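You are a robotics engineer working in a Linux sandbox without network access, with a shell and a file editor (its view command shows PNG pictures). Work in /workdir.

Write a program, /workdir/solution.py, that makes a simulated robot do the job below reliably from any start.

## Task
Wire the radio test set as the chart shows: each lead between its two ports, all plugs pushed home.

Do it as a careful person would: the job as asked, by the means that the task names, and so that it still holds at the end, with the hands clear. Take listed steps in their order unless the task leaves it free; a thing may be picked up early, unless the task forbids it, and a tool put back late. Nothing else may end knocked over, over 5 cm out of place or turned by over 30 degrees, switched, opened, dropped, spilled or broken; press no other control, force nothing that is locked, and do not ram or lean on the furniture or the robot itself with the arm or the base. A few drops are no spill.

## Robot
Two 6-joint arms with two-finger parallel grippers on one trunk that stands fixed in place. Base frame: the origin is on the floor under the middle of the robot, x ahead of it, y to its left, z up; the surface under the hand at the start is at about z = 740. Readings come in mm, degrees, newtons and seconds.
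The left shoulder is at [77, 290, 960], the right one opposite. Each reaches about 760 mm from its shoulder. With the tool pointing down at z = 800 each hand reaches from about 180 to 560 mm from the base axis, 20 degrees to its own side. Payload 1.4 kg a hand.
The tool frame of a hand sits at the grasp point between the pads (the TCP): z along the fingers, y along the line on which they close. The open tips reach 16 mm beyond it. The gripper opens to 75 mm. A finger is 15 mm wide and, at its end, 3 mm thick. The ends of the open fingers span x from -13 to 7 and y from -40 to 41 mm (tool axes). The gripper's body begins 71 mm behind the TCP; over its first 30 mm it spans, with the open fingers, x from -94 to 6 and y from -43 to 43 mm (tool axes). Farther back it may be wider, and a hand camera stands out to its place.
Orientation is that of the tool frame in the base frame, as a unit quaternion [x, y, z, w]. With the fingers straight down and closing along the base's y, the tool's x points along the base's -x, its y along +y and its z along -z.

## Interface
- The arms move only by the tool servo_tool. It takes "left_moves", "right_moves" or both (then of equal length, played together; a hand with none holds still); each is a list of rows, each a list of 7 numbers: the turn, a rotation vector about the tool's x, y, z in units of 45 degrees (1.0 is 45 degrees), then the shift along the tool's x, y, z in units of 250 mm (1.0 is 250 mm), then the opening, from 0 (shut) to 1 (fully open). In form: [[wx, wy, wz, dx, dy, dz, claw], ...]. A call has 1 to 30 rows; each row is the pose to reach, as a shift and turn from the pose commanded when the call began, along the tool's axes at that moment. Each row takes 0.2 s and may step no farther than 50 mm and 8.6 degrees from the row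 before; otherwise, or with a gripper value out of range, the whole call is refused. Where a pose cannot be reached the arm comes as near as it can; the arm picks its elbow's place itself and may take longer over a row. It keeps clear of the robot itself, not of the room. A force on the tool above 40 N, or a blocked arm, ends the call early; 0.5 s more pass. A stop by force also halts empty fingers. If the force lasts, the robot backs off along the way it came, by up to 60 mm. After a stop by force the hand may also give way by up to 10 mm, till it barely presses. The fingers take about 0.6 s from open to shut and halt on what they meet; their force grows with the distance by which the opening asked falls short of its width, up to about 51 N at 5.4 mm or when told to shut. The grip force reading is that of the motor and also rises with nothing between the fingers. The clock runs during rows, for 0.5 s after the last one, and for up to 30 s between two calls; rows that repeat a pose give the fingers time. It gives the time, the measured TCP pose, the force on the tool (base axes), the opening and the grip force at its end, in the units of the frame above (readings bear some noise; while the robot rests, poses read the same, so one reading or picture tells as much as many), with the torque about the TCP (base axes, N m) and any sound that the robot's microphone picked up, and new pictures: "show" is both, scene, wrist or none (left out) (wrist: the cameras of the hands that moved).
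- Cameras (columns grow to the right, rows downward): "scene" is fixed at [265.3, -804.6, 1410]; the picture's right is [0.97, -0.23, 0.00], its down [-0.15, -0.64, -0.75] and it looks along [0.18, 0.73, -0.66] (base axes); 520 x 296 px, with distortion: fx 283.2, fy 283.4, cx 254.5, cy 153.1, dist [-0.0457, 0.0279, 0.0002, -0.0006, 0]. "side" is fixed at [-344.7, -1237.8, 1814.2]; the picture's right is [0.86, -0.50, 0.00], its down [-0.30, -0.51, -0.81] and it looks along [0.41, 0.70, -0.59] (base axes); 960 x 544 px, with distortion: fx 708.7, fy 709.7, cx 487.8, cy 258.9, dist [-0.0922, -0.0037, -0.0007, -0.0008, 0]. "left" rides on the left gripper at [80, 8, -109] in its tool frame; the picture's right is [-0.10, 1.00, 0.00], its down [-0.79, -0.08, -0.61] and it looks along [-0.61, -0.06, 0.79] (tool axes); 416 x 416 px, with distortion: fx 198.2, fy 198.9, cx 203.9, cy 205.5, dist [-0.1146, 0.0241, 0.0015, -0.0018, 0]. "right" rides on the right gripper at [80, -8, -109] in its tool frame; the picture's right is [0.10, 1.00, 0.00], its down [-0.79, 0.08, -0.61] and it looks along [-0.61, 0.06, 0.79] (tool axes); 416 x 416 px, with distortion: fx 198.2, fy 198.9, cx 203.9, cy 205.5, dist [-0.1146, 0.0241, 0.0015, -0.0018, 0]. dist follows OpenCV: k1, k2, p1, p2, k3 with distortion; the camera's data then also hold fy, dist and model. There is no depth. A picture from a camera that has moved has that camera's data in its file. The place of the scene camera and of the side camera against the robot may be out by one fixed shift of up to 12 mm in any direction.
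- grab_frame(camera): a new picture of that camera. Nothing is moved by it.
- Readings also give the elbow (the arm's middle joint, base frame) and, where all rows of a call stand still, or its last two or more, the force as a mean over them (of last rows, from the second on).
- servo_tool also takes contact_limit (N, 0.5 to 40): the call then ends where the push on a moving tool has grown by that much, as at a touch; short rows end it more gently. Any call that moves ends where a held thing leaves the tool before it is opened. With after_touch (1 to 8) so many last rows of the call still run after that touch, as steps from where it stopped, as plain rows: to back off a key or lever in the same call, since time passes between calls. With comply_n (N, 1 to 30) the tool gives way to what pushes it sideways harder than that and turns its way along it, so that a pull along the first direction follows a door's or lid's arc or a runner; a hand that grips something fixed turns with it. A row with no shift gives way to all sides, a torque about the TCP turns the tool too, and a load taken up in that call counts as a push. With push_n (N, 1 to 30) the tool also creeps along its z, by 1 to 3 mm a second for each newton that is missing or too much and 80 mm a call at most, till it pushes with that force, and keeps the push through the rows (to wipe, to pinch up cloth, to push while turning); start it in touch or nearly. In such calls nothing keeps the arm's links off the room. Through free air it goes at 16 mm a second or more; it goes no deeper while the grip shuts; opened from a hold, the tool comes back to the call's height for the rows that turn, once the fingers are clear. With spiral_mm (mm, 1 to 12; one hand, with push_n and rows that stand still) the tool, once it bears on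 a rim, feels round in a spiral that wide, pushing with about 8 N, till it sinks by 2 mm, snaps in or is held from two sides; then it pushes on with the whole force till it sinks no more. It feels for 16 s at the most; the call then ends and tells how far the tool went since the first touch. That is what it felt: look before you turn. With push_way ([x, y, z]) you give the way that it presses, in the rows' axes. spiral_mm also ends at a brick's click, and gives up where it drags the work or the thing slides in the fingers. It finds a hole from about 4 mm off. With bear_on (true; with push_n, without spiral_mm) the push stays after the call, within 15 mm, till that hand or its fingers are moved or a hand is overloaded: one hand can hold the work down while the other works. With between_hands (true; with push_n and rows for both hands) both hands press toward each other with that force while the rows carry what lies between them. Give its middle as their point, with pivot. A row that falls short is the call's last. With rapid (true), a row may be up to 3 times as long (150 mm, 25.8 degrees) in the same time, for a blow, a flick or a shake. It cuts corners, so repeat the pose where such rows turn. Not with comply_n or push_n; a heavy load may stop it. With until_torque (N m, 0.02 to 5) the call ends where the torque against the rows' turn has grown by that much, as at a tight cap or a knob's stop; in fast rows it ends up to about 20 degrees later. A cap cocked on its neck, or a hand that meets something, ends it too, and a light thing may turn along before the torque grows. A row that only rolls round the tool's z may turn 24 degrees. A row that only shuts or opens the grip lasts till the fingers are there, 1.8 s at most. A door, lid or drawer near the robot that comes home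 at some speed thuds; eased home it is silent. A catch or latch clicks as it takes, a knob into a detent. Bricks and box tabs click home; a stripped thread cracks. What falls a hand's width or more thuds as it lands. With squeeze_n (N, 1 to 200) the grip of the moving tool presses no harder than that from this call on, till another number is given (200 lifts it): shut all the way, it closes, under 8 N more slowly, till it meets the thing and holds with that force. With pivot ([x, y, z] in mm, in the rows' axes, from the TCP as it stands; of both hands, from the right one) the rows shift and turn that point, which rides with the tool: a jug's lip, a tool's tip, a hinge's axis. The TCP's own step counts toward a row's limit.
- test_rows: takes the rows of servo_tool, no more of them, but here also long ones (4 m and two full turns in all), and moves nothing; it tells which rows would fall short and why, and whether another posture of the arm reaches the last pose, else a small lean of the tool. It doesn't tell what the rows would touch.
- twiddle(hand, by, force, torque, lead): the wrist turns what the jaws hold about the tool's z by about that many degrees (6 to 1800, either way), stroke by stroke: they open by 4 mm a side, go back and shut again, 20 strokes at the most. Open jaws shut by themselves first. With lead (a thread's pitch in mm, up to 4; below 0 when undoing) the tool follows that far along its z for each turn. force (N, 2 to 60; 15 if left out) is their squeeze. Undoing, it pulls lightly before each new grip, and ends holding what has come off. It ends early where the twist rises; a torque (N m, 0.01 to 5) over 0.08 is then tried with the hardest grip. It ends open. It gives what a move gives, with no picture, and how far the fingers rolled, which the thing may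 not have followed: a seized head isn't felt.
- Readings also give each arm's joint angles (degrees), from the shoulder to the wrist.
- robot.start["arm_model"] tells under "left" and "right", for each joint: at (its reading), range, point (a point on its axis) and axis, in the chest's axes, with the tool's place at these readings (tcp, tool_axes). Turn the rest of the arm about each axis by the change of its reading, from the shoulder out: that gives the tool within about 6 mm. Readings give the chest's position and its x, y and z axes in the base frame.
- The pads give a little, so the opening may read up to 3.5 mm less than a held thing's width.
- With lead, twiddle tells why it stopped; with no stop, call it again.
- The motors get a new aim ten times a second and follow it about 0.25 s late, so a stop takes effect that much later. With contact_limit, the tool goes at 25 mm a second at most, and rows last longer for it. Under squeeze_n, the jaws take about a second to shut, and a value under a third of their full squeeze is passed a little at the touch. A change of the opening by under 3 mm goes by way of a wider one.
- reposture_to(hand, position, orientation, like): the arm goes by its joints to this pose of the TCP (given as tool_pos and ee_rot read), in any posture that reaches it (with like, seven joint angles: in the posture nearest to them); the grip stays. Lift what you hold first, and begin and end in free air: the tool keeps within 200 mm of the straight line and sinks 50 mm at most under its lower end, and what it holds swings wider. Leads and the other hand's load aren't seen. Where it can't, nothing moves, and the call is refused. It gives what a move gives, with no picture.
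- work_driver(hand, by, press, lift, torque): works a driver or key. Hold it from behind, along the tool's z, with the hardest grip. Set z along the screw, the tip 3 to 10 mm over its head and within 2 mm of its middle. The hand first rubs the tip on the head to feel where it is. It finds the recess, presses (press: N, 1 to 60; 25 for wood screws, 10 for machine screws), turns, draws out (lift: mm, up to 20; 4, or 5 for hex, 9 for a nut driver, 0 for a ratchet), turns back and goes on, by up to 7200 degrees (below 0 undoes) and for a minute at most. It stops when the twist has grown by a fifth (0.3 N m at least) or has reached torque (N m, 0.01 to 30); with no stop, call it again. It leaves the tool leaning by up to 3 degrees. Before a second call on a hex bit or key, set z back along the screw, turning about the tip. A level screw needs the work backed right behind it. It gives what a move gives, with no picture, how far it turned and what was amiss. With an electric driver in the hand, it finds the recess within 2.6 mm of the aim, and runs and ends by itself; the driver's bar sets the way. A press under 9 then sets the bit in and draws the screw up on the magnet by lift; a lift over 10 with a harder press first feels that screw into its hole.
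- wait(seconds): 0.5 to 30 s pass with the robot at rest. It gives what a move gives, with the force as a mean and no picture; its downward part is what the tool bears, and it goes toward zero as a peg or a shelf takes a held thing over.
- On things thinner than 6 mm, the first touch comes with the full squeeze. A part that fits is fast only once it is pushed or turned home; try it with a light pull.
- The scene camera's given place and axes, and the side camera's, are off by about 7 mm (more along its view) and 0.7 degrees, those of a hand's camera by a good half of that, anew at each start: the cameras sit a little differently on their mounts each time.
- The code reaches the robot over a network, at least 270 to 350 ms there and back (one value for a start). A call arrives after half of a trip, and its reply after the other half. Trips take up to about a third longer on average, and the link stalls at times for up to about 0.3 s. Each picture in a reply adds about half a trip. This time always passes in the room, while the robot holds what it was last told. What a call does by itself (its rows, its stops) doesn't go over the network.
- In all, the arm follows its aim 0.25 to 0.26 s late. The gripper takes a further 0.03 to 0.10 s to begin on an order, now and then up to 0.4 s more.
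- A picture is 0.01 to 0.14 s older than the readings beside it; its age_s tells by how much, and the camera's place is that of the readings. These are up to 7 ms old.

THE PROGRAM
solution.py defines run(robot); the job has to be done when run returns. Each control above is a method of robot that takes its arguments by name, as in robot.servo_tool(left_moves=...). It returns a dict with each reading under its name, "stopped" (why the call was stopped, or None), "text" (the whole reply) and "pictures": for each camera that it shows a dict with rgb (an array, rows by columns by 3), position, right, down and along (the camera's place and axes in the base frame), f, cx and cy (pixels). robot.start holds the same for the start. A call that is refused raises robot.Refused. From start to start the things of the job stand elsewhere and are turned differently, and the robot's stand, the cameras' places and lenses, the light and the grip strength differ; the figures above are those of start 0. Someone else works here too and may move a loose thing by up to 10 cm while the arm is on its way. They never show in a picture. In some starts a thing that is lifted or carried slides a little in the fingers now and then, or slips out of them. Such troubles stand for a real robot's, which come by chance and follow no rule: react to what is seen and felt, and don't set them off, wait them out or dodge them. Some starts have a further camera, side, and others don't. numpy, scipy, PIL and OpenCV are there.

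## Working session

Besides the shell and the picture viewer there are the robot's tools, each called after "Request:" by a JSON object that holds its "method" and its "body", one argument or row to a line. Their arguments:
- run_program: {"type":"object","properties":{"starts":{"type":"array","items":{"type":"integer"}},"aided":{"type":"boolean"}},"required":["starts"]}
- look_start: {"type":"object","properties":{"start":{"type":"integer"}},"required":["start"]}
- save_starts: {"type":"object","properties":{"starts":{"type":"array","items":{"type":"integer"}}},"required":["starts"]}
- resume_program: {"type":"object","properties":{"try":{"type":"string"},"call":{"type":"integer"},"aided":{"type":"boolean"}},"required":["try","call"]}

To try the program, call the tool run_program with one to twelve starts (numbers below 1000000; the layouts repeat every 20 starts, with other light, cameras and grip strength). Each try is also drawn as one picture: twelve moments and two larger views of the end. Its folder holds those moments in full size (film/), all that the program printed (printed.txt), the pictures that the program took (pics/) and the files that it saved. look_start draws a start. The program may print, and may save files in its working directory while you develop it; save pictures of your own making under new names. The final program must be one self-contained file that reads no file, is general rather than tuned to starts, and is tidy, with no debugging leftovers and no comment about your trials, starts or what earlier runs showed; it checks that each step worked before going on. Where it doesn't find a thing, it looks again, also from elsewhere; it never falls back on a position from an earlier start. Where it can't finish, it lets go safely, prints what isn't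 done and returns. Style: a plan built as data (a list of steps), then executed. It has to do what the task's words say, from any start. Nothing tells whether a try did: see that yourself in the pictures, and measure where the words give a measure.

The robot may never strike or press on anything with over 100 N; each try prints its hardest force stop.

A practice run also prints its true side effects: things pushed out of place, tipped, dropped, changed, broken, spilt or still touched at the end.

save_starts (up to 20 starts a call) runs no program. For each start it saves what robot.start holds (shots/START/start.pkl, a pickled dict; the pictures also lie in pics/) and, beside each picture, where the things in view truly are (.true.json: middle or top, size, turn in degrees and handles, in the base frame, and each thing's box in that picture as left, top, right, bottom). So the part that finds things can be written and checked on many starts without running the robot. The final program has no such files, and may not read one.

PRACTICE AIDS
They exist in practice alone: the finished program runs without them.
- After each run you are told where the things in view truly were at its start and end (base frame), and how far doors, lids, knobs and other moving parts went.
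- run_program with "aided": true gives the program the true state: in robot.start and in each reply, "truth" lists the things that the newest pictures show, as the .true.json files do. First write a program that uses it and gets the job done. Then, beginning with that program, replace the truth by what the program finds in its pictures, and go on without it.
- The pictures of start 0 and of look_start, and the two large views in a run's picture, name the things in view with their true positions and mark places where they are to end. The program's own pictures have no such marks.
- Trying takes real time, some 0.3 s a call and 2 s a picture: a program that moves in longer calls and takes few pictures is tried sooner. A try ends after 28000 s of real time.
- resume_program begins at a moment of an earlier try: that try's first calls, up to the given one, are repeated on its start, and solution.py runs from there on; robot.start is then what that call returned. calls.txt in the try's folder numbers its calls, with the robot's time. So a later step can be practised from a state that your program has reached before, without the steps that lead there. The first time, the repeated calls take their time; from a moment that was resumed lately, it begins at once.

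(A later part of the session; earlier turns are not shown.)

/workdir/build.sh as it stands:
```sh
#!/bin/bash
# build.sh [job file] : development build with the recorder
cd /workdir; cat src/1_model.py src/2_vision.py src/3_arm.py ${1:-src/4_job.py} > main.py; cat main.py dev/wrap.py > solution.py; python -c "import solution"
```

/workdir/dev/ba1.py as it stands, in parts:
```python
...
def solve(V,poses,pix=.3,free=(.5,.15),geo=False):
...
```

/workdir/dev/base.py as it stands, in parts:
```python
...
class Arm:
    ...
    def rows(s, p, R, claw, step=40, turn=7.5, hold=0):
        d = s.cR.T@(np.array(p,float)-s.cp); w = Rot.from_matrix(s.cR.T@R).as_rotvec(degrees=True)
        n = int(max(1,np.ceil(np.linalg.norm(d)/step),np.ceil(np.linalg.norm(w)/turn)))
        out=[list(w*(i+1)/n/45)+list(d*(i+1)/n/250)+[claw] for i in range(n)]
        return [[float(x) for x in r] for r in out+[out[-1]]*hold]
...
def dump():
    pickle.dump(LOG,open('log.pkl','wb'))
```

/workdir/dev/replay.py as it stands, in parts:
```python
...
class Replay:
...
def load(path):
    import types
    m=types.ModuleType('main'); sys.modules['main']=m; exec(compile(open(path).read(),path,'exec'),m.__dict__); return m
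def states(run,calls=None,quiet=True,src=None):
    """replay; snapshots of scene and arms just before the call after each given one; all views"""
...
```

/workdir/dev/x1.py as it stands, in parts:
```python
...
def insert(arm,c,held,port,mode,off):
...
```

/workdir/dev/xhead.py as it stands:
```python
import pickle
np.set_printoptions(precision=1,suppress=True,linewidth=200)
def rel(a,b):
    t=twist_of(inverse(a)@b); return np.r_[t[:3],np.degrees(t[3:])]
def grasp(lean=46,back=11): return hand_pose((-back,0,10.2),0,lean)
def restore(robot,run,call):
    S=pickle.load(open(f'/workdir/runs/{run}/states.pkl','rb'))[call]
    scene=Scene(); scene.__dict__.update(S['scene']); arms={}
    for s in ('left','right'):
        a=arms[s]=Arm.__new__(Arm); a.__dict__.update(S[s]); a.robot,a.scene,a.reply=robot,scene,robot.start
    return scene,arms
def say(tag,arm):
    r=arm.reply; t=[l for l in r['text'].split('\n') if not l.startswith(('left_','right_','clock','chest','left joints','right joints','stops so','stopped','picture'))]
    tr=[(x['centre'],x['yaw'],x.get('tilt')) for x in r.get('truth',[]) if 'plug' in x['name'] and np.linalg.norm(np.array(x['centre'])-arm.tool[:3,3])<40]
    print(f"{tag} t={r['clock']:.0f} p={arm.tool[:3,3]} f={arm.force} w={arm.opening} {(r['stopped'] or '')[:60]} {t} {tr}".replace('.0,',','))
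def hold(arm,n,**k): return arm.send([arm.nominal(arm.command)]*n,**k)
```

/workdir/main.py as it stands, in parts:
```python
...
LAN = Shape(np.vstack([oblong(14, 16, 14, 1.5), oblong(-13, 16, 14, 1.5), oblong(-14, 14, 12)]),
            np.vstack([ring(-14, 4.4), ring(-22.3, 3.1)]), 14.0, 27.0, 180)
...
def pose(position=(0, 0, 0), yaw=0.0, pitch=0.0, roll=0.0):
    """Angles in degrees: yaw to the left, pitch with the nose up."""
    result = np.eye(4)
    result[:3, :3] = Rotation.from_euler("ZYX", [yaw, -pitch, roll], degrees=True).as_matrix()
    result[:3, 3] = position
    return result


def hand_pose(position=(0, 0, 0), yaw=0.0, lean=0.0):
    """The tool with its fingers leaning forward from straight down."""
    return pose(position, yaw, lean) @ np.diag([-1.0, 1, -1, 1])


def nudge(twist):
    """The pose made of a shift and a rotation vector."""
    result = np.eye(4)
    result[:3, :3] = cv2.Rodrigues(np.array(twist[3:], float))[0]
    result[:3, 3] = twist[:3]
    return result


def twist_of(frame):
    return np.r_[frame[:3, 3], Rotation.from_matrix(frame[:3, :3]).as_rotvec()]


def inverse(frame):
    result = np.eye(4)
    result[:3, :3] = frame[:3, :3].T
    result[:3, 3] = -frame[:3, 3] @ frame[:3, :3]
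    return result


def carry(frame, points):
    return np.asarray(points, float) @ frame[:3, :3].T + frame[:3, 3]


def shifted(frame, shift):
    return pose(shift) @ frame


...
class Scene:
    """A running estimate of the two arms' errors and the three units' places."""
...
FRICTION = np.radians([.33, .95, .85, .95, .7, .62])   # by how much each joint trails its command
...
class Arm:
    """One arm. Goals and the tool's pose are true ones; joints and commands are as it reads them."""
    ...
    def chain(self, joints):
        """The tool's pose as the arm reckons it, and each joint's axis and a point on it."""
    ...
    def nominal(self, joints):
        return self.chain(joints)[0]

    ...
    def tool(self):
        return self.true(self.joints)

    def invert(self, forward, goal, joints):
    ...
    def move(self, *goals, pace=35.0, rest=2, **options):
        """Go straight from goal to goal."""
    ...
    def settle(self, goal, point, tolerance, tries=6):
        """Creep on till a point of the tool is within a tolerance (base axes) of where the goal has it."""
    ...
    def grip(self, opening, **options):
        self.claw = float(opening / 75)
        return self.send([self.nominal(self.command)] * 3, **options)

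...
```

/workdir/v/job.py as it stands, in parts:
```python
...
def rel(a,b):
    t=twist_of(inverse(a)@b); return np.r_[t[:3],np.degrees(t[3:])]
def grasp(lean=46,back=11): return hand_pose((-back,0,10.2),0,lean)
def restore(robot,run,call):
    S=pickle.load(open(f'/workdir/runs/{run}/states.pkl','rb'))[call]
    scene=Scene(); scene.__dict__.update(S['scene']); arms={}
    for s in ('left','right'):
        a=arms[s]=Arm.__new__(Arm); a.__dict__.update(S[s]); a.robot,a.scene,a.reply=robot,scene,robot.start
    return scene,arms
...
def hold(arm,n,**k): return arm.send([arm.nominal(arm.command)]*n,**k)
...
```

Request:
{"method": "resume_program", "body": {
  "try": "005_start0",
  "call": 46,
  "aided": true
}}

```text
start 0: the program ran to its end; ended at 156 s after 36 calls; force stops 0; side effects: none; picture: runs/008_start0/film.png
truly, at the start (base frame, mm): yellow lead middle [325.0, 143.0, 743.0]; yellow plug middle [438.0, 184.0, 747.0], turned -91.0 degrees; yellow plug middle [436.0, 98.0, 747.0], turned -91.0 degrees; red lead middle [289.0, 27.0, 743.0]; red plug middle [402.0, 60.0, 747.0], turned -96.0 degrees; red plug middle [394.0, -26.0, 747.0], turned -96.0 degrees; blue lead middle [265.0, 261.0, 743.0]; blue plug middle [381.0, 282.0, 747.0], turned -101.0 degrees; blue plug middle [364.0, 197.0, 747.0], turned -101.0 degrees; orange lead middle [299.0, -471.0, 743.0]; orange plug middle [369.0, -376.0, 747.0], turned -58.0 degrees; orange plug middle [415.0, -450.0, 747.0], turned -58.0 degrees; white lead middle [312.0, -217.0, 743.0]; white plug middle [417.0, -164.0, 747.0], turned -85.0 degrees; white plug middle [425.0, -250.0, 747.0], turned -85.0 degrees; black lead middle [374.0, -224.0, 744.0]
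truly, at the end (base frame, mm): yellow lead middle [346.0, 242.0, 746.0]; yellow plug middle [453.0, 348.0, 747.0], turned -67.0 degrees; yellow plug middle [432.0, 107.0, 747.0], turned -134.0 degrees; red lead middle [289.0, 27.0, 743.0]; red plug middle [402.0, 60.0, 747.0], turned -96.0 degrees; red plug middle [394.0, -26.0, 747.0], turned -96.0 degrees; blue lead middle [265.0, 261.0, 743.0]; blue plug middle [381.0, 282.0, 747.0], turned -101.0 degrees; blue plug middle [364.0, 198.0, 747.0], turned -101.0 degrees; orange lead middle [299.0, -471.0, 743.0]; orange plug middle [369.0, -376.0, 747.0], turned -58.0 degrees; orange plug middle [415.0, -450.0, 747.0], turned -58.0 degrees; white lead middle [312.0, -217.0, 743.0]; white plug middle [417.0, -164.0, 747.0], turned -85.0 degrees; white plug middle [425.0, -250.0, 747.0], turned -85.0 degrees; black lead middle [374.0, -224.0, 744.0]
0.1  1.9] w=0.0  [] [([453, 348, 747.0], -67, 90)]
d 11 [11.3  0.6  0.6 -0.3] t=128 p=[451.8 340.  781.6] f=[-1.6  0.2  1.7] w=0.0  [] [([453, 348, 747.0], -67, 90)]
d 13 [12.8  0.9  1.  -0.1] t=129 p=[453.3 340.3 782.1] f=[-1.6  0.2  0.9] w=0.0  [] [([453, 348, 747.0], -67, 90)]
d 15 [14.6  0.8  0.2 -0.1] t=130 p=[455.1 340.2 781.3] f=[-2.2  1.2  1.8] w=0.0  [] [([453, 348, 747.0], -67, 90)]
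d 17 [16.2  1.1  0.3 -0.1] t=132 p=[456.7 340.4 781.4] f=[-1.8  0.4  1.2] w=0.0  [] [([453, 348, 747.0], -67, 90)]
d 19 [18.   1.3  0.5 -0.1] t=133 p=[458.6 340.7 781.6] f=[-1.   0.6  2. ] w=0.0  [] [([453, 348, 747.0], -67, 90)]
d 21 [20.3  1.7  0.2 -0.1] t=134 p=[460.9 341.  781.3] f=[-2.5  0.2  1.5] w=0.0  [] [([453, 348, 747.0], -67, 90)]
d 23 [21.8  0.4  0.5 -0.1] t=135 p=[462.3 339.9 781.6] f=[-2.8  0.   2. ] w=0.0  [] [([453, 348, 747.0], -67, 90)]
d 25 [22.6  0.5 -0.3  0.2] t=137 p=[463.2 340.  781.1] f=[-3.  -0.3  2.5] w=0.0  [] [([453, 348, 747.0], -67, 90)]
d 27 [23.2  0.4 -2.1  0.5] t=138 p=[463.9 339.8 779.5] f=[-3.3  0.7  2.1] w=0.0  [] [([453, 348, 747.0], -67, 90)]
d 29 [24.2  0.6 -2.7  0.8] t=139 p=[464.9 340.1 779.1] f=[-3.7  0.5  1.5] w=0.0  [] [([453, 348, 747.0], -67, 90)]
pull 16 [ 11.   -1.3 -10.8   2. ] t=142 p=[451.9 338.4 771.8] f=[ 1.8  0.8 -2.2] w=0.0  [] [([453, 348, 747.0], -67, 90)]
pull 12 [ 7.8 -1.2 -9.9  2. ] t=143 p=[448.7 338.4 772.7] f=[ 1.2 -0.8 -2. ] w=0.0  [] [([453, 348, 747.0], -67, 90)]
pull 8 [ 4.5 -0.1 -9.8  2. ] t=144 p=[445.4 339.4 772.8] f=[ 0.7  0.3 -1.1] w=0.0  [] [([453, 348, 747.0], -67, 90)]
pull 5 [  1.1  -0.1 -10.1   2. ] t=146 p=[442.  339.4 772.5] f=[ 2.5 -1.5 -1.7] w=0.0  [] [([453, 348, 747.0], -67, 90)]
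pull 2 [-1.7 -0.5 -9.3  1.9] t=147 p=[439.2 339.  773.2] f=[ 2.2 -1.3 -1.6] w=0.0  [] [([453, 348, 747.0], -67, 90)]
pull -1 [-5.3 -0.3 -9.5  2. ] t=149 p=[435.6 339.2 773. ] f=[ 2.4 -0.2 -2.4] w=0.0  [] [([453, 348, 747.0], -67, 90)]
pull -4 [-7.5 -0.3 -9.6  2. ] t=150 p=[433.4 339.2 772.9] f=[ 1.6  0.2 -1.7] w=0.0  [] [([453, 348, 747.0], -67, 90)]
pull -7 [-11.4  -0.9  -9.5   1.9] t=151 p=[429.5 338.7 773. ] f=[ 1.6 -0.2 -1.9] w=0.0  [] [([453, 348, 747.0], -67, 90)]
pull -10 [-14.4  -1.2  -9.2   1.8] t=152 p=[426.5 338.4 773.2] f=[ 0.9 -0.4 -2.7] w=0.0  [] [([453, 348, 747.0], -67, 90)]
open t=154 p=[426.9 338.6 774.2] f=[ 1.6 -0.2 -2. ] w=30.0  [] [([453, 348, 747.0], -67, 90)]
pic t=155 p=[426.9 338.5 773.8] f=[ 1.5 -0.1 -1.7] w=30.0  [] [([453, 348, 747.0], -67, 90)]
calls 36 pics 2 real 63 in calls 62
```

```bash
cd /workdir; head -9 runs/008_start0/printed.txt | cut -c1-330
```

```text
[[-148.0, 173.0], [-88.0, 118.00000000000001], [2.0, 175.0], [-88.0, 88.0], [2.0, 178.0], [-118.00000000000001, 118.00000000000001]]
at (0, 3) [-2.5  0.6  2.6  0.1 -3.9  0. ] t=109 p=[443.4 340.4 781.8] f=[-0.3  0.6 -2. ] w=14.4  [] [([450, 345, 772.0], -90, 94)]
in [ 2.2 -0.1 -9.6 -0.4  1.   0.3] t=112 p=[448.9 339.6 772.5] f=[-4.8  0.4  1.5] w=14.4  [] [([455, 345, 762.0], -90, 88)]
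open t=114 p=[448.4 339.7 772.2] f=[-0.5  0.1  0.3] w=25.5  [] [([453, 348, 747.0], -67, 90)]
regrasp [ 1.   0.5 -1.  -0.1  0.1  0. ] t=119 p=[441.5 340.3 780.3] f=[-1.8  0.2  1.2] w=25.5  [] [([453, 348, 747.0], -67, 90)]
shut t=121 p=[441.4 341.1 779.6] f=[-2.   0.1  1.1] w=0.0  [] [([453, 348, 747.0], -67, 90)]
d 3 [ 2.2  1.2 -0.9  0.1] t=122 p=[442.8 340.8 780.4] f=[-2.1 -0.4  1.7] w=0.0  [] [([453, 348, 747.0], -67, 90)]
d 5 [ 3.   1.3 -0.8  0.1] t=124 p=[443.6 340.7 780.5] f=[-2.   0.2  0.7] w=0.0  [] [([453, 348, 747.0], -67, 90)]
d 7 [ 7.2  1.5  0.8 -0.3] t=125 p=[447.7 340.9 781.8] f=[-2.1 -0.6  1.8] w=0.0  [] [([453, 348, 747.0], -67, 90)]
```

```bash
cd /workdir; cat > dev/fr2.py <<'E'
import sys; sys.path.insert(0,'/workdir/dev')
import numpy as np, pickle, replay
np.set_printoptions(precision=2,suppress=True,linewidth=220)
run=sys.argv[1]
m=replay.load(f'/workdir/runs/{run}/main.py'); rb=replay.Replay(run)
rec=[]
send=m.Arm.send
def s(self,poses,**o):
    q0=self.joints.copy(); c0=self.command.copy()
    r=send(self,poses,**o)
    cs=[c0]
    for p in poses: cs.append(self.invert(self.nominal,p,cs[-1]))
    rec.append((rb.k,self.side,q0,np.array(cs),self.joints.copy(),self.force.copy(),r,self.reply['clock'],list(o)))
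    return r
m.Arm.send=s
import io,contextlib
with contextlib.redirect_stdout(io.StringIO()):
    try: m.run(rb)
    except replay.End as e: pass
pickle.dump(rec,open(f'/workdir/v/fr_{run}.pkl','wb'))
for k,side,q0,cs,q,f,r,t,o in rec[:110]:
    d=np.degrees(q-q0)
    print(k,side[0],len(cs)-1,f'{t:.1f}','dq',d,'lead',np.degrees(cs[-1]-q),'f',f.round(0))
E
python dev/fr2.py 005_start0 | head -100
```

```text
1 r 11 3.0 dq [-54.   -8.9  10.8  -1.8   1.5 -53.2] lead [-0.   0.8 -1.  -0.4  0.3 -0.5] f [-2.  1. -1.]
2 l 10 5.9 dq [  2.   -8.1  46.1 -75.2  19.4  -3.1] lead [ 0.5  0.4  0.5 -0.2  0.9 -0.5] f [0. 0. 1.]
3 l 1 7.0 dq [ 0.1  0.2 -0.  -0.2  0.1 -0.1] lead [ 0.4  0.2  0.5 -0.   0.8 -0.4] f [ 0. -0.  1.]
4 l 10 10.1 dq [-42.8  -7.7   9.8  -2.9 -35.2 -46.1] lead [-0.3  0.6 -1.1  0.9 -0.9 -0.8] f [-2. -1. -1.]
5 l 1 11.2 dq [ 0.   0.1  0.1 -0.2  0.   0. ] lead [-0.3  0.5 -1.2  1.1 -0.9 -0.9] f [-2. -1. -0.]
6 l 14 15.1 dq [ 64.2  33.2 -46.4  30.6  49.9  77.3] lead [ 0.1  1.  -1.1  0.8  0.9  0.5] f [-1.  3. -0.]
7 l 1 16.2 dq [ 0.   0.1 -0.  -0.1  0.1 -0. ] lead [ 0.1  0.9 -1.1  0.9  0.8  0.5] f [-1.  3.  0.]
8 l 8 24.0 dq [-13.3  -2.4 -10.5  27.5 -26.2 -18.9] lead [-0.2 -0.6 -0.9  0.8 -0.6 -0.8] f [-1.  0. -1.]
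9 l 1 25.0 dq [ 0.   0.1 -0.2  0.   0.  -0.1] lead [-0.2 -0.7 -0.7  0.8 -0.6 -0.7] f [-1.  0. -1.]
10 l 11 29.4 dq [-39.5 -19.5  27.   -8.9  -6.9 -38.5] lead [ 0.2 -0.6  0.2 -0.4 -0.4 -0.5] f [ 2. -0.  0.]
11 l 1 30.5 dq [ 0.1  0.1 -0.1  0.1  0.  -0. ] lead [ 0.1 -0.7  0.3 -0.5 -0.5 -0.5] f [ 2. -0.  0.]
12 l 7 33.7 dq [-22.6   3.7 -24.1  33.7   1.2 -22.7] lead [-0.1  0.1 -0.3  0.4  0.7 -0.6] f [-2. -1. -1.]
13 r 12 37.0 dq [ 47.1  -6.5  44.3 -75.8  14.3  41.9] lead [ 0.2  0.4  0.7 -1.1  0.7  0.5] f [-0. -0.  1.]
14 r 1 38.1 dq [-0.  -0.2  0.   0.2  0.   0.1] lead [ 0.2  0.6  0.7 -1.3  0.7  0.4] f [-0.  0.  1.]
15 r 10 41.1 dq [-44.5   0.7   1.6   3.5 -36.5 -48.5] lead [ 0.2  0.7 -1.   0.7 -0.4  0. ] f [-2.  1.  0.]
16 r 1 42.2 dq [ 0.2 -0.1 -0.1  0.1  0.2  0.2] lead [ 0.1  0.8 -0.9  0.6 -0.6 -0.2] f [-2.  1. -0.]
17 r 14 46.0 dq [ 69.3  23.2 -32.2  18.2  53.7  80.9] lead [ 0.3  1.1 -1.6  1.7  1.   0.8] f [-1. -2.  0.]
18 r 1 47.1 dq [ 0.  -0.1 -0.   0.1  0.1  0. ] lead [ 0.2  1.2 -1.6  1.6  0.9  0.8] f [-2. -3. -0.]
19 r 8 51.3 dq [-16.9  -6.8  -5.6  25.7 -28.6 -23. ] lead [-0.1 -1.2 -1.   0.6 -0.2 -0.4] f [-0.  0. -2.]
20 r 1 52.4 dq [ 0.1 -0.  -0.1  0.1  0.1  0.1] lead [-0.2 -1.1 -0.9  0.4 -0.4 -0.5] f [ 0.  0. -2.]
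21 r 11 56.1 dq [-44.8 -11.7  13.8  -4.7  -8.3 -43.7] lead [-0.3  0.4 -0.6 -0.6 -0.5 -0.9] f [-1.  0.  0.]
22 r 1 57.2 dq [ 0.  -0.2  0.1  0.   0.  -0. ] lead [-0.4  0.5 -0.7 -0.6 -0.5 -0.9] f [-1.  1. -0.]
23 r 6 59.9 dq [ -9.8   2.7 -22.5  32.2   3.2 -10.5] lead [-0.5  0.9 -1.2  0.9  0.5 -0.6] f [-2.  1. -1.]
24 l 15 63.8 dq [ 45.1   9.9  42.3 -93.7  14.5  40.5] lead [-0.   0.6  0.8 -0.9  0.5  0.1] f [ 0. -0.  1.]
25 l 1 64.9 dq [ 0.1  0.1  0.1 -0.2  0.2  0. ] lead [-0.1  0.5  0.7 -0.7  0.3  0.1] f [ 0. -0.  1.]
26 l 4 66.9 dq [ -0.9   5.2   2.  -10.5  -1.9  -3.3] lead [-0.2  0.8  0.5 -1.2 -0.5 -0.5] f [-0. -0.  2.]
27 l 5 68.8 dq [-0.1  0.1 -0.2 -0.6 -0.3 -0.1] lead [-0.1 -1.  -0.8 -0.9 -0.1 -0.4] f [-0. -0. -2.]
28 l 3 70.3 dq [ 0.2 -0.1  0.  -0.1  0.1 -0. ] lead [ 0.1 -1.1 -1.   1.2  0.8  0.6] f [ 0.  0. -2.]
29 l 1 71.4 dq [ 0.1  0.1 -0.1  0.1  0.1  0.1] lead [ 0.  -1.2 -0.9  1.1  0.6  0.5] f [-0. -0. -2.]
30 l 5 73.6 dq [-0.1  4.7  0.  -5.  -0.3 -0.4] lead [ 0.1  1.2 -0.7 -0.9 -0.2 -0.6] f [-2.  0.  3.]
31 l 1 74.6 dq [ 0.1  0.1 -0.1 -0.   0.1 -0. ] lead [ 0.   1.1 -0.6 -0.9 -0.3 -0.5] f [-1.  1.  2.]
32 l 3 76.7 dq [-0.1  0.   0.  -0.1 -0.  -0. ] lead [ 0.1  1.1 -0.6 -0.8 -0.3 -0.5] f [-2.  1.  2.]
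33 l 5 78.6 dq [ 0.6 -8.1  2.2  6.8  0.4  0.7] lead [ 0.3 -0.9  0.4  0.8  0.6  0.4] f [ 2. -0. -1.]
34 l 1 79.7 dq [ 0.1  0.1 -0.1  0.1  0.2  0.1] lead [ 0.2 -1.   0.5  0.7  0.4  0.3] f [ 2. -0. -2.]
35 l 15 84.1 dq [-31.4  -0.8   3.7  -3.3 -20.2 -19.8] lead [ 0.5  0.6 -1.2 -0.5  0.2  0.1] f [-2. -0.  1.]
36 l 1 85.1 dq [ 0.1  0.1  0.1 -0.3  0.1 -0. ] lead [ 0.4  0.5 -1.2 -0.2  0.1  0.1] f [-2.  0.  1.]
37 l 4 87.2 dq [ 0.7  2.2 -4.3  1.8 -0.1 -0.3] lead [ 0.3  0.7 -0.9  1.2 -0.1 -0.6] f [-2. -0.  1.]
38 l 4 88.9 dq [ 0.  -0.1 -0.2  1.1 -0.  -0.1] lead [ 0.4 -0.8 -1.   0.4 -0.1 -0.4] f [-1.  0. -2.]
39 l 3 90.4 dq [ 0.2  0.  -0.4 -0.2  0.   0.4] lead [ 0.3 -0.9 -0.6 -1.3 -0.1  0.3] f [-0.  0. -2.]
40 l 4 92.0 dq [-0.3 -0.1  1.  -1.6 -0.  -0.1] lead [-0.1 -0.9  0.1 -0.3 -0.1 -0.5] f [ 2.  0. -2.]
41 l 1 93.1 dq [ 0.   0.1  0.  -0.2  0.1 -0. ] lead [-0.1 -1.1  0.1 -0.1 -0.2 -0.4] f [ 2. -0. -1.]
42 l 3 94.9 dq [ 0.1 -0.1 -0.1  0.3  0.6  0.1] lead [ 0.2 -1.1 -0.8  0.7  0.8  0.5] f [ 0.  1. -2.]
43 l 3 96.4 dq [ 0.1 -0.1  0.1 -0.4  0.8  0.2] lead [ 0.2 -1.1 -1.  -0.4  0.3  0.4] f [ 0.  0. -2.]
44 l 3 97.9 dq [ 0.1  0.  -0.1  0.2 -0.4 -0.1] lead [ 0.2 -1.1 -1.   0.9 -0.6 -0.5] f [-1.  0. -2.]
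45 l 3 99.4 dq [-0.1 -0.  -0.3  0.6 -0.4 -0.1] lead [ 0.3 -1.1 -0.8  0.6 -0.5 -0.4] f [-1.  0. -2.]
46 l 1 100.5 dq [ 0.1  0.1  0.  -0.2  0.1 -0. ] lead [ 0.2 -1.1 -0.8  0.7 -0.6 -0.4] f [-0. -0. -2.]
47 l 10 103.8 dq [-0.   0.7 -2.   2.9 -0.  -0. ] lead [ 0.4  0.6 -1.   1.2  0.3  0.2] f [-2.  0.  1.]
48 l 6 105.8 dq [ 0.1 -0.  -1.   1.   0.1  0.1] lead [ 0.4  0.4 -0.7  0.5  0.4  0.3] f [-2. -0.  1.]
49 l 6 108.0 dq [ 0.3  0.6 -0.5 -0.1  0.3  0.2] lead [ 0.2  0.9 -0.9 -0.5  0.4  0.3] f [-2.  0.  1.]
50 l 4 109.7 dq [-0.2  0.3 -0.5  0.7 -0.2 -0.1] lead [ 0.2  1.  -1.2  0.5  0.3  0.3] f [-4. -0.  2.]
51 l 6 111.8 dq [ 0.1  0.1 -0.7  1.2  0.1  0.3] lead [ 0.2  1.3 -1.3 -1.6  0.3  0.3] f [-8. -0.  6.]
52 l 5 113.7 dq [ 0.1 -0.  -0.3  0.4  0.2  0. ] lead [ 0.3  1.7 -1.8 -2.3  0.3  0.1] f [-10.   0.   8.]
53 l 4 115.4 dq [ 0.   0.  -0.4  0.7  0.1 -0. ] lead [ 0.5  2.1 -2.1 -2.7  0.2  0.2] f [-13.  -0.  10.]
54 l 1 116.5 dq [ 0.   0.1  0.1 -0.2  0.   0. ] lead [ 0.4  2.  -2.2 -2.5  0.2  0.2] f [-13.   0.  11.]
55 l 3 119.3 dq [-0.2 -0.2  0.   0.4 -0.2 -0. ] lead [ 0.6  2.3 -2.2 -2.9  0.4  0.2] f [-0. -0.  0.]
56 l 7 121.6 dq [ -0.5 -11.2   4.8   6.6  -0.2  -0.3] lead [-0.4 -0.7  0.5  0.9 -1.  -0.8] f [ 2. -0. -1.]
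57 l 1 122.7 dq [ 0.1  0.1  0.  -0.   0.1 -0.1] lead [-0.5 -0.7  0.5  0.9 -1.  -0.7] f [ 3. -0. -1.]
58 l 4 124.7 dq [ -0.4 -11.7   1.3  10.4  -0.3  -0.3] lead [-0.5 -0.5  0.6  0.8 -0.8 -0.8] f [ 2. -0. -0.]
59 l 14 128.4 dq [ 51.2  22.4 -12.4  -5.6  28.2  35.1] lead [-0.4  0.3  0.7 -0.9  0.4 -0.3] f [-0. -1.  1.]
60 l 1 129.4 dq [ 0.   0.1  0.  -0.4  0.  -0.1] lead [-0.4  0.2  0.6 -0.5  0.3 -0.1] f [ 0. -0.  1.]
61 l 4 131.5 dq [ 0.2  3.4  1.8 -7.5  2.  -1.2] lead [ 0.1  0.7  0.5 -0.7  0.9 -0.7] f [0. 0. 1.]
62 l 4 133.2 dq [ 0.   0.  -0.2  0.2  0.3  0. ] lead [ 0.1 -1.  -0.8  0.8  0.7 -0.8] f [-0.  1. -1.]
63 l 3 134.7 dq [-0.2  0.1 -0.5  0.5  0.  -0. ] lead [-0.2 -1.2 -0.5  0.4 -0.7 -0.9] f [-1.  1. -1.]
64 l 3 136.2 dq [-0.  -0.1  0.5 -0.6 -0.2 -0.4] lead [-0.1 -1.4  0.5 -0.6 -0.6 -0.6] f [ 1. -1. -1.]
65 l 3 137.7 dq [ 0.  -0.3 -0.2  0.5 -0.2  0.6] lead [-0.1 -1.4 -0.6  0.4 -0.6  0.2] f [-0.  0. -2.]
66 l 1 138.8 dq [ 0.   0.1 -0.1 -0.  -0.  -0. ] lead [-0.1 -1.5 -0.5  0.4 -0.6  0.3] f [-0. -0. -2.]
67 l 6 141.3 dq [ 0.3  4.4  0.2 -4.5  0.2 -0.1] lead [-0.   1.   0.7 -1.4  0.2 -0.4] f [-1.  0.  4.]
68 l 1 142.5 dq [ 0.   0.1 -0.  -0.2  0.1 -0. ] lead [-0.1  0.9  0.7 -1.3  0.1 -0.4] f [-2.  0.  5.]
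69 l 3 144.5 dq [-0.1  0.   0.  -0.2  0.3  0. ] lead [ 0.   0.9  0.7 -1.1 -0.2 -0.4] f [-1.  0.  4.]
70 l 5 146.4 dq [ 1.1 -6.7  1.4  6.6  0.1  0.9] lead [ 0.3 -1.2  0.6  0.5  0.9  0.5] f [ 2. -1. -2.]
71 l 1 147.6 dq [ 0.   0.1 -0.  -0.1  0.   0.1] lead [ 0.3 -1.2  0.6  0.6  0.8  0.4] f [ 2. -1. -2.]
72 l 17 152.2 dq [-40.7  -0.5  23.6 -39.9 -21.9 -27. ] lead [-0.3  0.6 -0.8 -0.8 -0.7 -0.4] f [-1. -1.  2.]
73 l 1 153.3 dq [ 0.1  0.3 -0.  -0.3  0.  -0.1] lead [-0.4  0.3 -0.8 -0.5 -0.7 -0.4] f [-1. -1.  1.]
74 l 4 155.4 dq [-0.5  1.5 -4.4  2.6 -0.1  0. ] lead [-0.2  0.8 -0.9  1.  -0.2 -0.3] f [-1. -0.  1.]
75 l 3 156.9 dq [-0.  -0.  -0.2  0.5 -0.  -0. ] lead [-0.2  0.8 -0.9  0.8 -0.2 -0.6] f [-2. -0.  1.]
76 l 3 158.4 dq [ 0.1  0.1 -0.1 -0.2  0.2 -0. ] lead [-0.3  0.7 -0.9 -0.8 -0.3 -0.7] f [-1. -0.  2.]
77 l 3 159.9 dq [-0.  -0.   0.4  0.  -0.   0. ] lead [-0.3 -0.9  0.3 -0.8 -0.3 -0.8] f [ 1. -1. -1.]
78 l 4 161.5 dq [-0.  -0.  -0.1 -0.  -0.1 -0.5] lead [-0.2 -1.  -0.9 -0.7 -0.2 -0.4] f [-0. -0. -2.]
79 l 3 163.1 dq [ 0.1 -0.  -0.2 -0.   0.1  0.3] lead [-0.3 -1.1 -0.9 -0.7 -0.2  0.6] f [-1. -0. -2.]
80 l 3 164.5 dq [-0.1 -0.  -0.  -0.2 -0.1  0.3] lead [-0.2 -1.1 -0.9 -0.6 -0.1  0.5] f [-0. -1. -2.]
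81 l 1 165.6 dq [ 0.1  0.1 -0.1 -0.   0.2  0.1] lead [-0.3 -1.2 -0.8 -0.5 -0.3  0.4] f [-1. -0. -2.]
82 l 1 167.0 dq [-0. -0. -0. -0.  0.  0.] lead [-0.3 -1.2 -0.8 -0.5 -0.3  0.4] f [ 0. -0. -2.]
83 l 10 170.2 dq [ 0.1  0.  -1.4  2.1 -0.   0.1] lead [-0.1  0.5 -1.   0.8  0.1 -0.4] f [-3.  0.  1.]
84 l 4 172.0 dq [ 0.   0.9 -0.8  0.4  0.  -0.1] lead [-0.   0.4 -1.   0.7  0.  -0.5] f [-2.  0.  1.]
85 l 10 174.8 dq [-0.1  0.  -0.6  1.1 -0.1  0. ] lead [ 0.  -1.1 -1.1  0.   0.  -0.5] f [-2.  0. -1.]
86 l 5 176.7 dq [ 0.1 -0.  -0.2  0.2 -0.  -0.1] lead [-0.2  0.2 -1.7 -1.6 -0.1 -0.5] f [-5.  1.  2.]
87 l 6 178.8 dq [-0.1  0.  -0.3  0.3 -0.  -0. ] lead [-0.2  1.3 -2.2 -1.2 -0.1 -0.5] f [-8.  0.  6.]
88 l 4 180.4 dq [-0.1  0.2 -0.3  0.1 -0.1 -0.1] lead [-0.2  1.3 -2.6 -0.6 -0.2 -0.5] f [-12.   0.   9.]
89 l 4 182.1 dq [ 0.  -0.1 -0.4  0.8  0.2  0.1] lead [-0.3  1.7 -2.9  0.2 -0.5 -0.6] f [-14.   0.  11.]
90 l 1 183.1 dq [ 0.1  0.3  0.  -0.3  0.  -0.1] lead [-0.4  1.5 -2.9  0.5 -0.5 -0.5] f [-14.   0.  10.]
91 l 3 185.0 dq [-0.1  0.7 -2.2  0.2 -0.1  0. ] lead [-0.3  0.8 -0.7  0.3 -0.4 -0.5] f [-3.  0.  2.]
92 l 6 187.1 dq [  0.7 -12.6   5.7   7.2   0.6   0.1] lead [-0.1 -0.7  0.7  0.5  0.   0.3] f [ 1.  0. -2.]
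93 l 1 188.3 dq [ 0.1  0.1  0.  -0.2  0.   0. ] lead [-0.2 -0.8  0.6  0.7  0.   0.3] f [ 2.  1. -2.]
94 l 4 190.3 dq [  0.4 -14.4   2.6  11.3   0.4   0.3] lead [ 0.  -0.4  0.4  1.4  0.2  0.2] f [ 2.  1. -0.]
95 l 9 192.9 dq [ -3.    5.4   7.3  -1.2 -10.8  -9.4] lead [-0.2  0.4  0.  -0.5 -0.4 -0.5] f [ 0. -1.  1.]
96 l 1 194.0 dq [ 0.   0.2 -0.  -0.1  0.1 -0. ] lead [-0.3  0.3  0.1 -0.4 -0.4 -0.5] f [ 0. -1.  1.]
97 l 4 196.3 dq [-1.1  7.  -1.2 -7.  -1.3 -1.5] lead [-0.4  0.4 -0.9 -0.4 -0.8 -0.5] f [-2. -0.  1.]
98 l 3 197.8 dq [-0.2 -0.  -0.1 -0.1 -0.3  0.2] lead [-0.3 -1.3 -0.9  1.4 -0.7  0.4] f [-0.  0. -2.]
99 l 3 199.3 dq [ 0.3 -0.6 -0.1  0.8  0.3 -0.1] lead [ 0.1 -1.2 -0.8  1.2  0.3  0.5] f [-0.  0. -2.]
100 l 1 200.4 dq [ 0.   0.1  0.  -0.2  0.1  0. ] lead [ 0.1 -1.3 -0.9  1.4  0.3  0.5] f [-0.  1. -2.]
```

```bash
cd /workdir; python - <<'E'
import pickle,numpy as np
for s in range(0,20,2):
    st=pickle.load(open(f'shots/{s}/start.pkl','rb'))
    print(s,st['left_tool_pos'],st['left_ee_rot'],st['right_tool_pos'],st['right_ee_rot'])
st,log=pickle.load(open('runs/005_start0/log.pkl','rb'))
print(log[26][2]['text']); print({k:v for k,v in log[26][2].items() if k not in('text','truth','pictures')})
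print(st['arm_model']['left'])
print({k:v for k,v in log[28][2]['pictures']['left'].items() if k!='rgb'})
E
```

```text
0 [301.7, 137.8, 981.2] [0.007, 1.0, -0.004, -0.003] [309.7, -120.1, 981.5] [-0.005, 1.0, 0.004, -0.001]
2 [294.2, 405.0, 980.7] [-0.005, 1.0, 0.001, -0.01] [332.1, -212.1, 981.5] [-0.003, 1.0, 0.005, -0.001]
4 [314.4, 104.5, 981.5] [0.007, 1.0, -0.004, -0.003] [295.5, -150.2, 981.4] [-0.006, 1.0, 0.006, -0.003]
6 [311.7, 117.0, 981.9] [0.007, 1.0, -0.002, 0.002] [293.5, -158.4, 981.1] [-0.002, 1.0, 0.005, -0.003]
8 [261.7, 68.9, 982.7] [0.005, 1.0, -0.005, -0.003] [295.5, -150.7, 981.1] [-0.006, 1.0, 0.004, -0.004]
10 [303.5, 136.5, 981.7] [0.006, 1.0, -0.002, -0.001] [295.5, -151.2, 1014.0] [-0.005, 1.0, 0.005, -0.003]
12 [315.7, 108.7, 981.8] [0.007, 1.0, 0.0, 0.002] [248.6, -107.5, 1016.5] [-0.007, 1.0, 0.005, -0.002]
14 [278.7, 186.7, 1015.1] [0.004, 1.0, 0.003, 0.003] [308.8, -125.3, 981.4] [-0.007, 1.0, -0.001, 0.003]
16 [301.8, 132.7, 981.7] [0.007, 1.0, 0.003, -0.01] [275.4, -441.2, 977.6] [0.005, 1.0, 0.001, -0.004]
18 [296.4, 149.8, 981.7] [0.006, 1.0, -0.005, -0.001] [292.3, -159.6, 980.8] [-0.003, 1.0, 0.004, -0.003]
clock: 68.8
left_tool_pos: [429.6, 186.0, 765.3]
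left_ee_rot: [0.024, 0.934, 0.01, 0.356]
left_wrist_force: [-1.1, -0.9, -1.9]
left_mean force: [-0.49, -0.32, -1.63]
left_ft_torque: [0.03, 0.04, 0.04]
left_grip_width: 31.5
left_grip_force: 0.1
left_joint angles: [21.8, 27.3, 0.0, 136.6, -23.6, 104.4, 13.6]
left_elbow: [191.0, 248.0, 1195.0]
right_tool_pos: [303.7, -417.3, 979.3]
right_ee_rot: [-0.025, 1.0, 0.006, 0.003]
right_wrist_force: [-2.8, 1.4, -2.1]
right_mean force: [-2.44, 1.56, -1.22]
right_ft_torque: [0.01, -0.02, -0.06]
right_grip_width: 75.0
right_grip_force: 0.0
right_joint angles: [-22.3, 8.1, 0.0, 96.0, 75.8, 89.2, -25.1]
right_elbow: [113.1, -322.0, 1220.9]
left joints allow a turn about the tool's z of: [130.0, -100.0]
chest position: [0.0, -0.2, 960.0]
chest axes: [[1.0, 0.0, 0.0], [0.0, 1.0, 0.0], [0.0, 0.0, 1.0]]
{'stopped': None, 'clock': 68.8, 'left_tool_pos': [429.6, 186.0, 765.3], 'left_ee_rot': [0.024, 0.934, 0.01, 0.356], 'left_wrist_force': [-1.1, -0.9, -1.9], 'left_mean force': [-0.49, -0.32, -1.63], 'left_ft_torque': [0.03, 0.04, 0.04], 'left_grip_width': 31.5, 'left_grip_force': 0.1, 'left_joint angles': [21.8, 27.3, 0.0, 136.6, -23.6, 104.4, 13.6], 'left_elbow': [191.0, 248.0, 1195.0], 'right_tool_pos': [303.7, -417.3, 979.3], 'right_ee_rot': [-0.025, 1.0, 0.006, 0.003], 'right_wrist_force': [-2.8, 1.4, -2.1], 'right_mean force': [-2.44, 1.56, -1.22], 'right_ft_torque': [0.01, -0.02, -0.06], 'right_grip_width': 75.0, 'right_grip_force': 0.0, 'right_joint angles': [-22.3, 8.1, 0.0, 96.0, 75.8, 89.2, -25.1], 'right_elbow': [113.1, -322.0, 1220.9], "left joints allow a turn about the tool's z of": [130.0, -100.0], 'chest position': [0.0, -0.2, 960.0], 'chest axes': [[1.0, 0.0, 0.0], [0.0, 1.0, 0.0], [0.0, 0.0, 1.0]]}
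{'at': [29.34, 12.39, 0.0, 90.63, 77.06, 89.39, 28.61], 'range': [[-148.0, 173.0], [-88.0, 118.0], [0.0, 0.0], [2.0, 175.0], [-88.0, 88.0], [2.0, 178.0], [-118.0, 118.0]], 'point': [[60.0, 300.0, -40.9], [77.4, 290.2, 0.0], [77.4, 290.2, 0.0], [126.8, 262.4, 257.9], [346.7, 138.9, 261.1], [381.0, 119.6, 187.0], [346.4, 138.6, 151.8]], 'axis': [[0.0, 0.0, -1.0], [0.4899, 0.8718, 0.0], [0.0, 0.0, 0.0], [0.4899, 0.8718, 0.0], [0.4899, 0.8718, 0.0], [0.8718, -0.4899, -0.0015], [0.0066, 0.0086, 0.9999]], 'slides': [False, False, False, False, False, False, False], 'tcp': [301.5, 138.1, 21.1], 'tool_axes': [[-0.9999, 0.0127, 0.0064], [0.0126, 0.9999, -0.0087], [-0.0066, -0.0086, -0.9999]]}
{'position': array([298.5, 196.4, 794.4]), 'right': array([0.1113, 0.9886, 0.1012]), 'down': array([ 0.1726, -0.1195,  0.9777]), 'along': array([ 0.9787, -0.0913, -0.184 ]), 'f': 198.2, 'cx': 203.9, 'cy': 205.5, 'fy': 198.9, 'dist': array([-0.1146,  0.0241,  0.0015, -0.0018,  0.    ]), 'model': 'radial', 'age_s': 0.03}
```

```bash
cd /workdir; cat > dev/fr3.py <<'E'
import sys; sys.path.insert(0,'/workdir/dev')
import numpy as np, pickle, replay
from scipy.optimize import least_squares
np.set_printoptions(precision=2,suppress=True,linewidth=220)
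run=sys.argv[1]
m=replay.load(f'/workdir/runs/{run}/main.py'); rb=replay.Replay(run)
rec=pickle.load(open(f'/workdir/v/fr_{run}.pkl','rb'))
for side in ('left','right'):
    arm=m.Arm(rb,side,m.Scene())
    R=[]
    for r in rec:
        if r[1]!=side: continue
        if not r[6] or 'push_n' in r[8]: break
        R.append(r)
    H=arm.home_tool
    def sim(p):
        E=H@m.nudge(np.r_[p[:3],np.radians(p[3:6])])@m.inverse(H); F=np.radians(p[6:12]); C=np.radians(np.r_[0,p[12:15],0,0]); out=[]
        for (k,_,q0,cs,q,f,_,_,_),(Js) in zip(R,JJ):
            x=q0.copy()
            for c,J in zip(cs,Js):
                c=c+J@np.r_[p[:3],np.radians(p[3:6])]-C
                x=np.clip(x,c-F,c+F)
            out.append(np.degrees(q-x))
        return np.array(out)
    JJ=[]
    for r in R:
        Js=[]
        for c in r[3]:
            T=arm.nominal(c); _,axes,points=arm.chain(c)
            slope=np.c_[np.cross(axes,T[:3,3]-points),axes].T
            A=np.zeros((6,6)); Rh=H[:3,:3]
            A[:3,:3]=Rh; A[3:,3:]=Rh; A[:3,3:]=np.cross(Rh.T,T[:3,3]-H[:3,3]).T
            Js.append(np.linalg.solve(slope,A))
        JJ.append(Js)
    ok=np.array([np.linalg.norm(r[5])<4.5 for r in R])
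    fast=np.array([np.degrees(np.abs(r[4]-r[2]).max())>14 for r in R]); still=np.array([len(r[3])<=2 for r in R])
    for name,free in (('no E',np.r_[np.zeros(6),np.ones(9)]),('E',np.ones(15))):
        p0=np.r_[np.zeros(6),.33,.95,.85,.95,.7,.62,0,0,0]
        s=least_squares(lambda p:np.r_[(sim(p0+p*free)[ok&~still]*np.where(fast,.4,1)[ok&~still,None]).ravel(),p*.01],np.zeros(15),loss='soft_l1',f_scale=.15,diff_step=1e-3,x_scale=1)
        p=p0+s.x*free; e=sim(p)
        print(side,name,p,'\n   slow rms',e[ok&~fast&~still].std(0),(ok&~fast&~still).sum(),'fast',e[ok&fast].std(0))
    print('E that makes it straight down',np.degrees(m.twist_of(m.inverse(H)@m.hand_pose(H[:3,3]))[3:]))
E
python dev/fr3.py 005_start0
```

```text
left no E [ 0.   0.   0.   0.   0.   0.   0.3  1.   0.7  0.8  0.7  0.5 -0.2 -0.2 -0. ] 
   slow rms [0.1 0.3 0.3 0.4 0.2 0.2] 45 fast [0.2 0.4 0.3 0.3 0.5 0.3]
left E [-1.  -0.3  2.6 -0.   0.2 -0.2  0.3  0.9  0.7  0.7  0.7  0.5  0.5 -0.4 -0.3] 
   slow rms [0.1 0.3 0.2 0.4 0.2 0.1] 45 fast [0.2 0.4 0.3 0.3 0.4 0.3]
E that makes it straight down [-0.5 -0.3 -0.8]
right no E [ 0.   0.   0.   0.   0.   0.   0.2  1.   0.9  0.8  0.5  0.5 -0.2 -0.2  0.1] 
   slow rms [nan nan nan nan nan nan] 0 fast [0.2 0.2 0.2 0.4 0.2 0.3]
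right E [-0.1 -0.4  2.   0.   0.4 -0.1  0.2  1.   0.9  0.8  0.5  0.6  0.2 -0.2  0. ] 
   slow rms [nan nan nan nan nan nan] 0 fast [0.2 0.2 0.2 0.4 0.1 0.2]
E that makes it straight down [ 0.5 -0.1  0.6]
numpy/_core/_methods.py:222: RuntimeWarning: Degrees of freedom <= 0 for slice
  ret = _var(a, axis=axis, dtype=dtype, out=out, ddof=ddof,
numpy/_core/_methods.py:180: RuntimeWarning: invalid value encountered in divide
  arrmean = um.true_divide(arrmean, div, out=arrmean,
numpy/_core/_methods.py:211: RuntimeWarning: invalid value encountered in divide
  ret = um.true_divide(
```

```bash
cd /workdir; python - <<'E'
import pickle
S=pickle.load(open('runs/005_start0/states.pkl','rb')); print(list(S)[:200])
E
cat > dev/x5h.py <<'E'
F2=np.radians([.3,.95,.75,.8,.65,.5]); C2=np.radians([0,-.2,-.2,0,0,0])
def follow(arm,goals,rest=2,**k):
    q=arm.joints; lead=np.clip(arm.command-q,C2-F2,C2+F2); rows=[]
    for g in goals:
        q1=arm.invert(arm.true,g,q); lead=np.clip(lead+8*(q1-q),C2-F2,C2+F2); q=q1; rows.append(arm.nominal(q+lead))
    return arm.send(rows+rows[-1:]*rest,**k)
def brief(tag,arm,tip):
    r=arm.reply; t=[l for l in r['text'].split('\n') if not l.startswith(('left_','right_','clock','chest','left joints','right joints','stops so','stopped','picture'))]
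    tr=[(*map(int,x['centre']),x['yaw'],x.get('tilt')) for x in r.get('truth',[]) if 'plug' in x['name'] and np.linalg.norm(np.array(x['centre'])-arm.tool[:3,3])<40]
    print(f"{tag} t={r['clock']:.0f} {tip()[[0,1,2,4]]} f={arm.force.round()} {(r['stopped'] or '')[:60]} {t or ''} {tr}".replace('  ',' ').replace('. ',' '))
E
cat > dev/x5.py <<'E'
def run(robot):
    scene,arms=restore(robot,'005_start0',46); arm=arms['left']
    port=scene.port(('analyser','LAN'))@pose((2.2,.5,-.5)); sh=LAN
    held=inverse(grasp())@nudge([-4,-.1,-.3,0,0,0])
    def goal(d,y=0,z=0,up=0): return port@pose((d,y,z),0,up)@pose((-sh.tip,0,0))@inverse(held)
    def tip(): return rel(port,arm.tool@held@pose((sh.tip,0,0)))
    def ready(y,z,up):
        x0,y0,z0=tip()[:3]
        follow(arm,[goal(d,y0,z0,-tip()[4]) for d in np.linspace(x0,-8,5)]+[goal(-9,y,z,up)]*2+[goal(d,y,z,up) for d in (-7,-5,-3.5,-2.5)])
        arm.settle(goal(-2,y,z,up),carry(held,(sh.tip,0,0)),(1.2,.6,1.2),3); brief(f'at {y}',arm,tip)
    for y in (0,1,-1,2,-2,0,0,0):
        ready(y,4,3)
        follow(arm,[goal(d,y,4,3) for d in np.arange(-1,13,1)]); brief('  probe',arm,tip)
        inn=tip()[0]>2.5
        if y==0 and inn and arm.reply['clock']>150: break
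    if not inn: return
    follow(arm,[goal(d,0,0,0) for d in (7,8,9,10,10)]); brief('in',arm,tip)
    arm.grip(26); brief('open',arm,tip)
    plug=arm.tool@held; plug=port@pose((rel(port,plug)[0],0,0))
    held=inverse(grasp(54,13))
    arm.move(shifted(plug@grasp(54,13),(-6,0,2)),pace=4); arm.move(plug@grasp(54,13),pace=3); arm.settle(plug@grasp(54,13),(0,0,10),(1.5,1,1),3); brief(f'regrasp',arm,tip)
    arm.grip(0); print(arm.opening)
    d0=tip()[0]; q0=arm.joints; q1=arm.invert(arm.true,goal(d0+10),q0); way=np.sign(q1-q0); lead=way*FRICTION*.8
    for d in np.arange(d0+3,d0+30,3):
        q=arm.invert(arm.true,goal(d),q0)
        arm.send([arm.nominal(q+lead)]*2); brief(f'd {d:.0f}',arm,tip)
        if arm.force[0]<-24 or arm.reply['stopped']: break
    hold(arm,1,show='wrist')
    for d in (16,10,5,0,-5,-10):
        q=arm.invert(arm.true,goal(d),q0)
        arm.send([arm.nominal(q)]*2); brief(f'pull {d:.0f}',arm,tip)
        if arm.force[0]>16 or arm.reply['stopped']: break
E
cat dev/xhead.py dev/x5h.py dev/x5.py > v/job.py; ./build.sh v/job.py
```

```text
[0, 1, 2, 3, 4, 5, 6, 7, 8, 9, 10, 11, 12, 13, 14, 15, 16, 17, 18, 19, 20, 21, 22, 23, 24, 25, 26, 27, 28, 29, 30, 31, 32, 33, 34, 35, 36, 37, 38, 39, 40, 41, 42, 43, 44, 45, 46, 47, 48, 49, 50, 51, 52, 53, 54, 55, 56, 57, 58, 59, 60, 61, 62, 63, 64, 65, 66, 67, 68, 69, 70, 71, 72, 73, 74, 75, 76, 77, 78, 79, 80, 81, 82, 83, 84, 85, 86, 87, 88, 89, 90, 91, 92, 93, 94, 95, 96, 97, 98, 99, 100, 101, 102, 103, 104, 105, 106, 107, 108, 109, 110, 111, 112, 113, 114, 115, 116, 117, 118, 119, 120, 121, 122, 123, 124, 125, 126, 127, 128, 129, 130, 131, 132, 133]
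```

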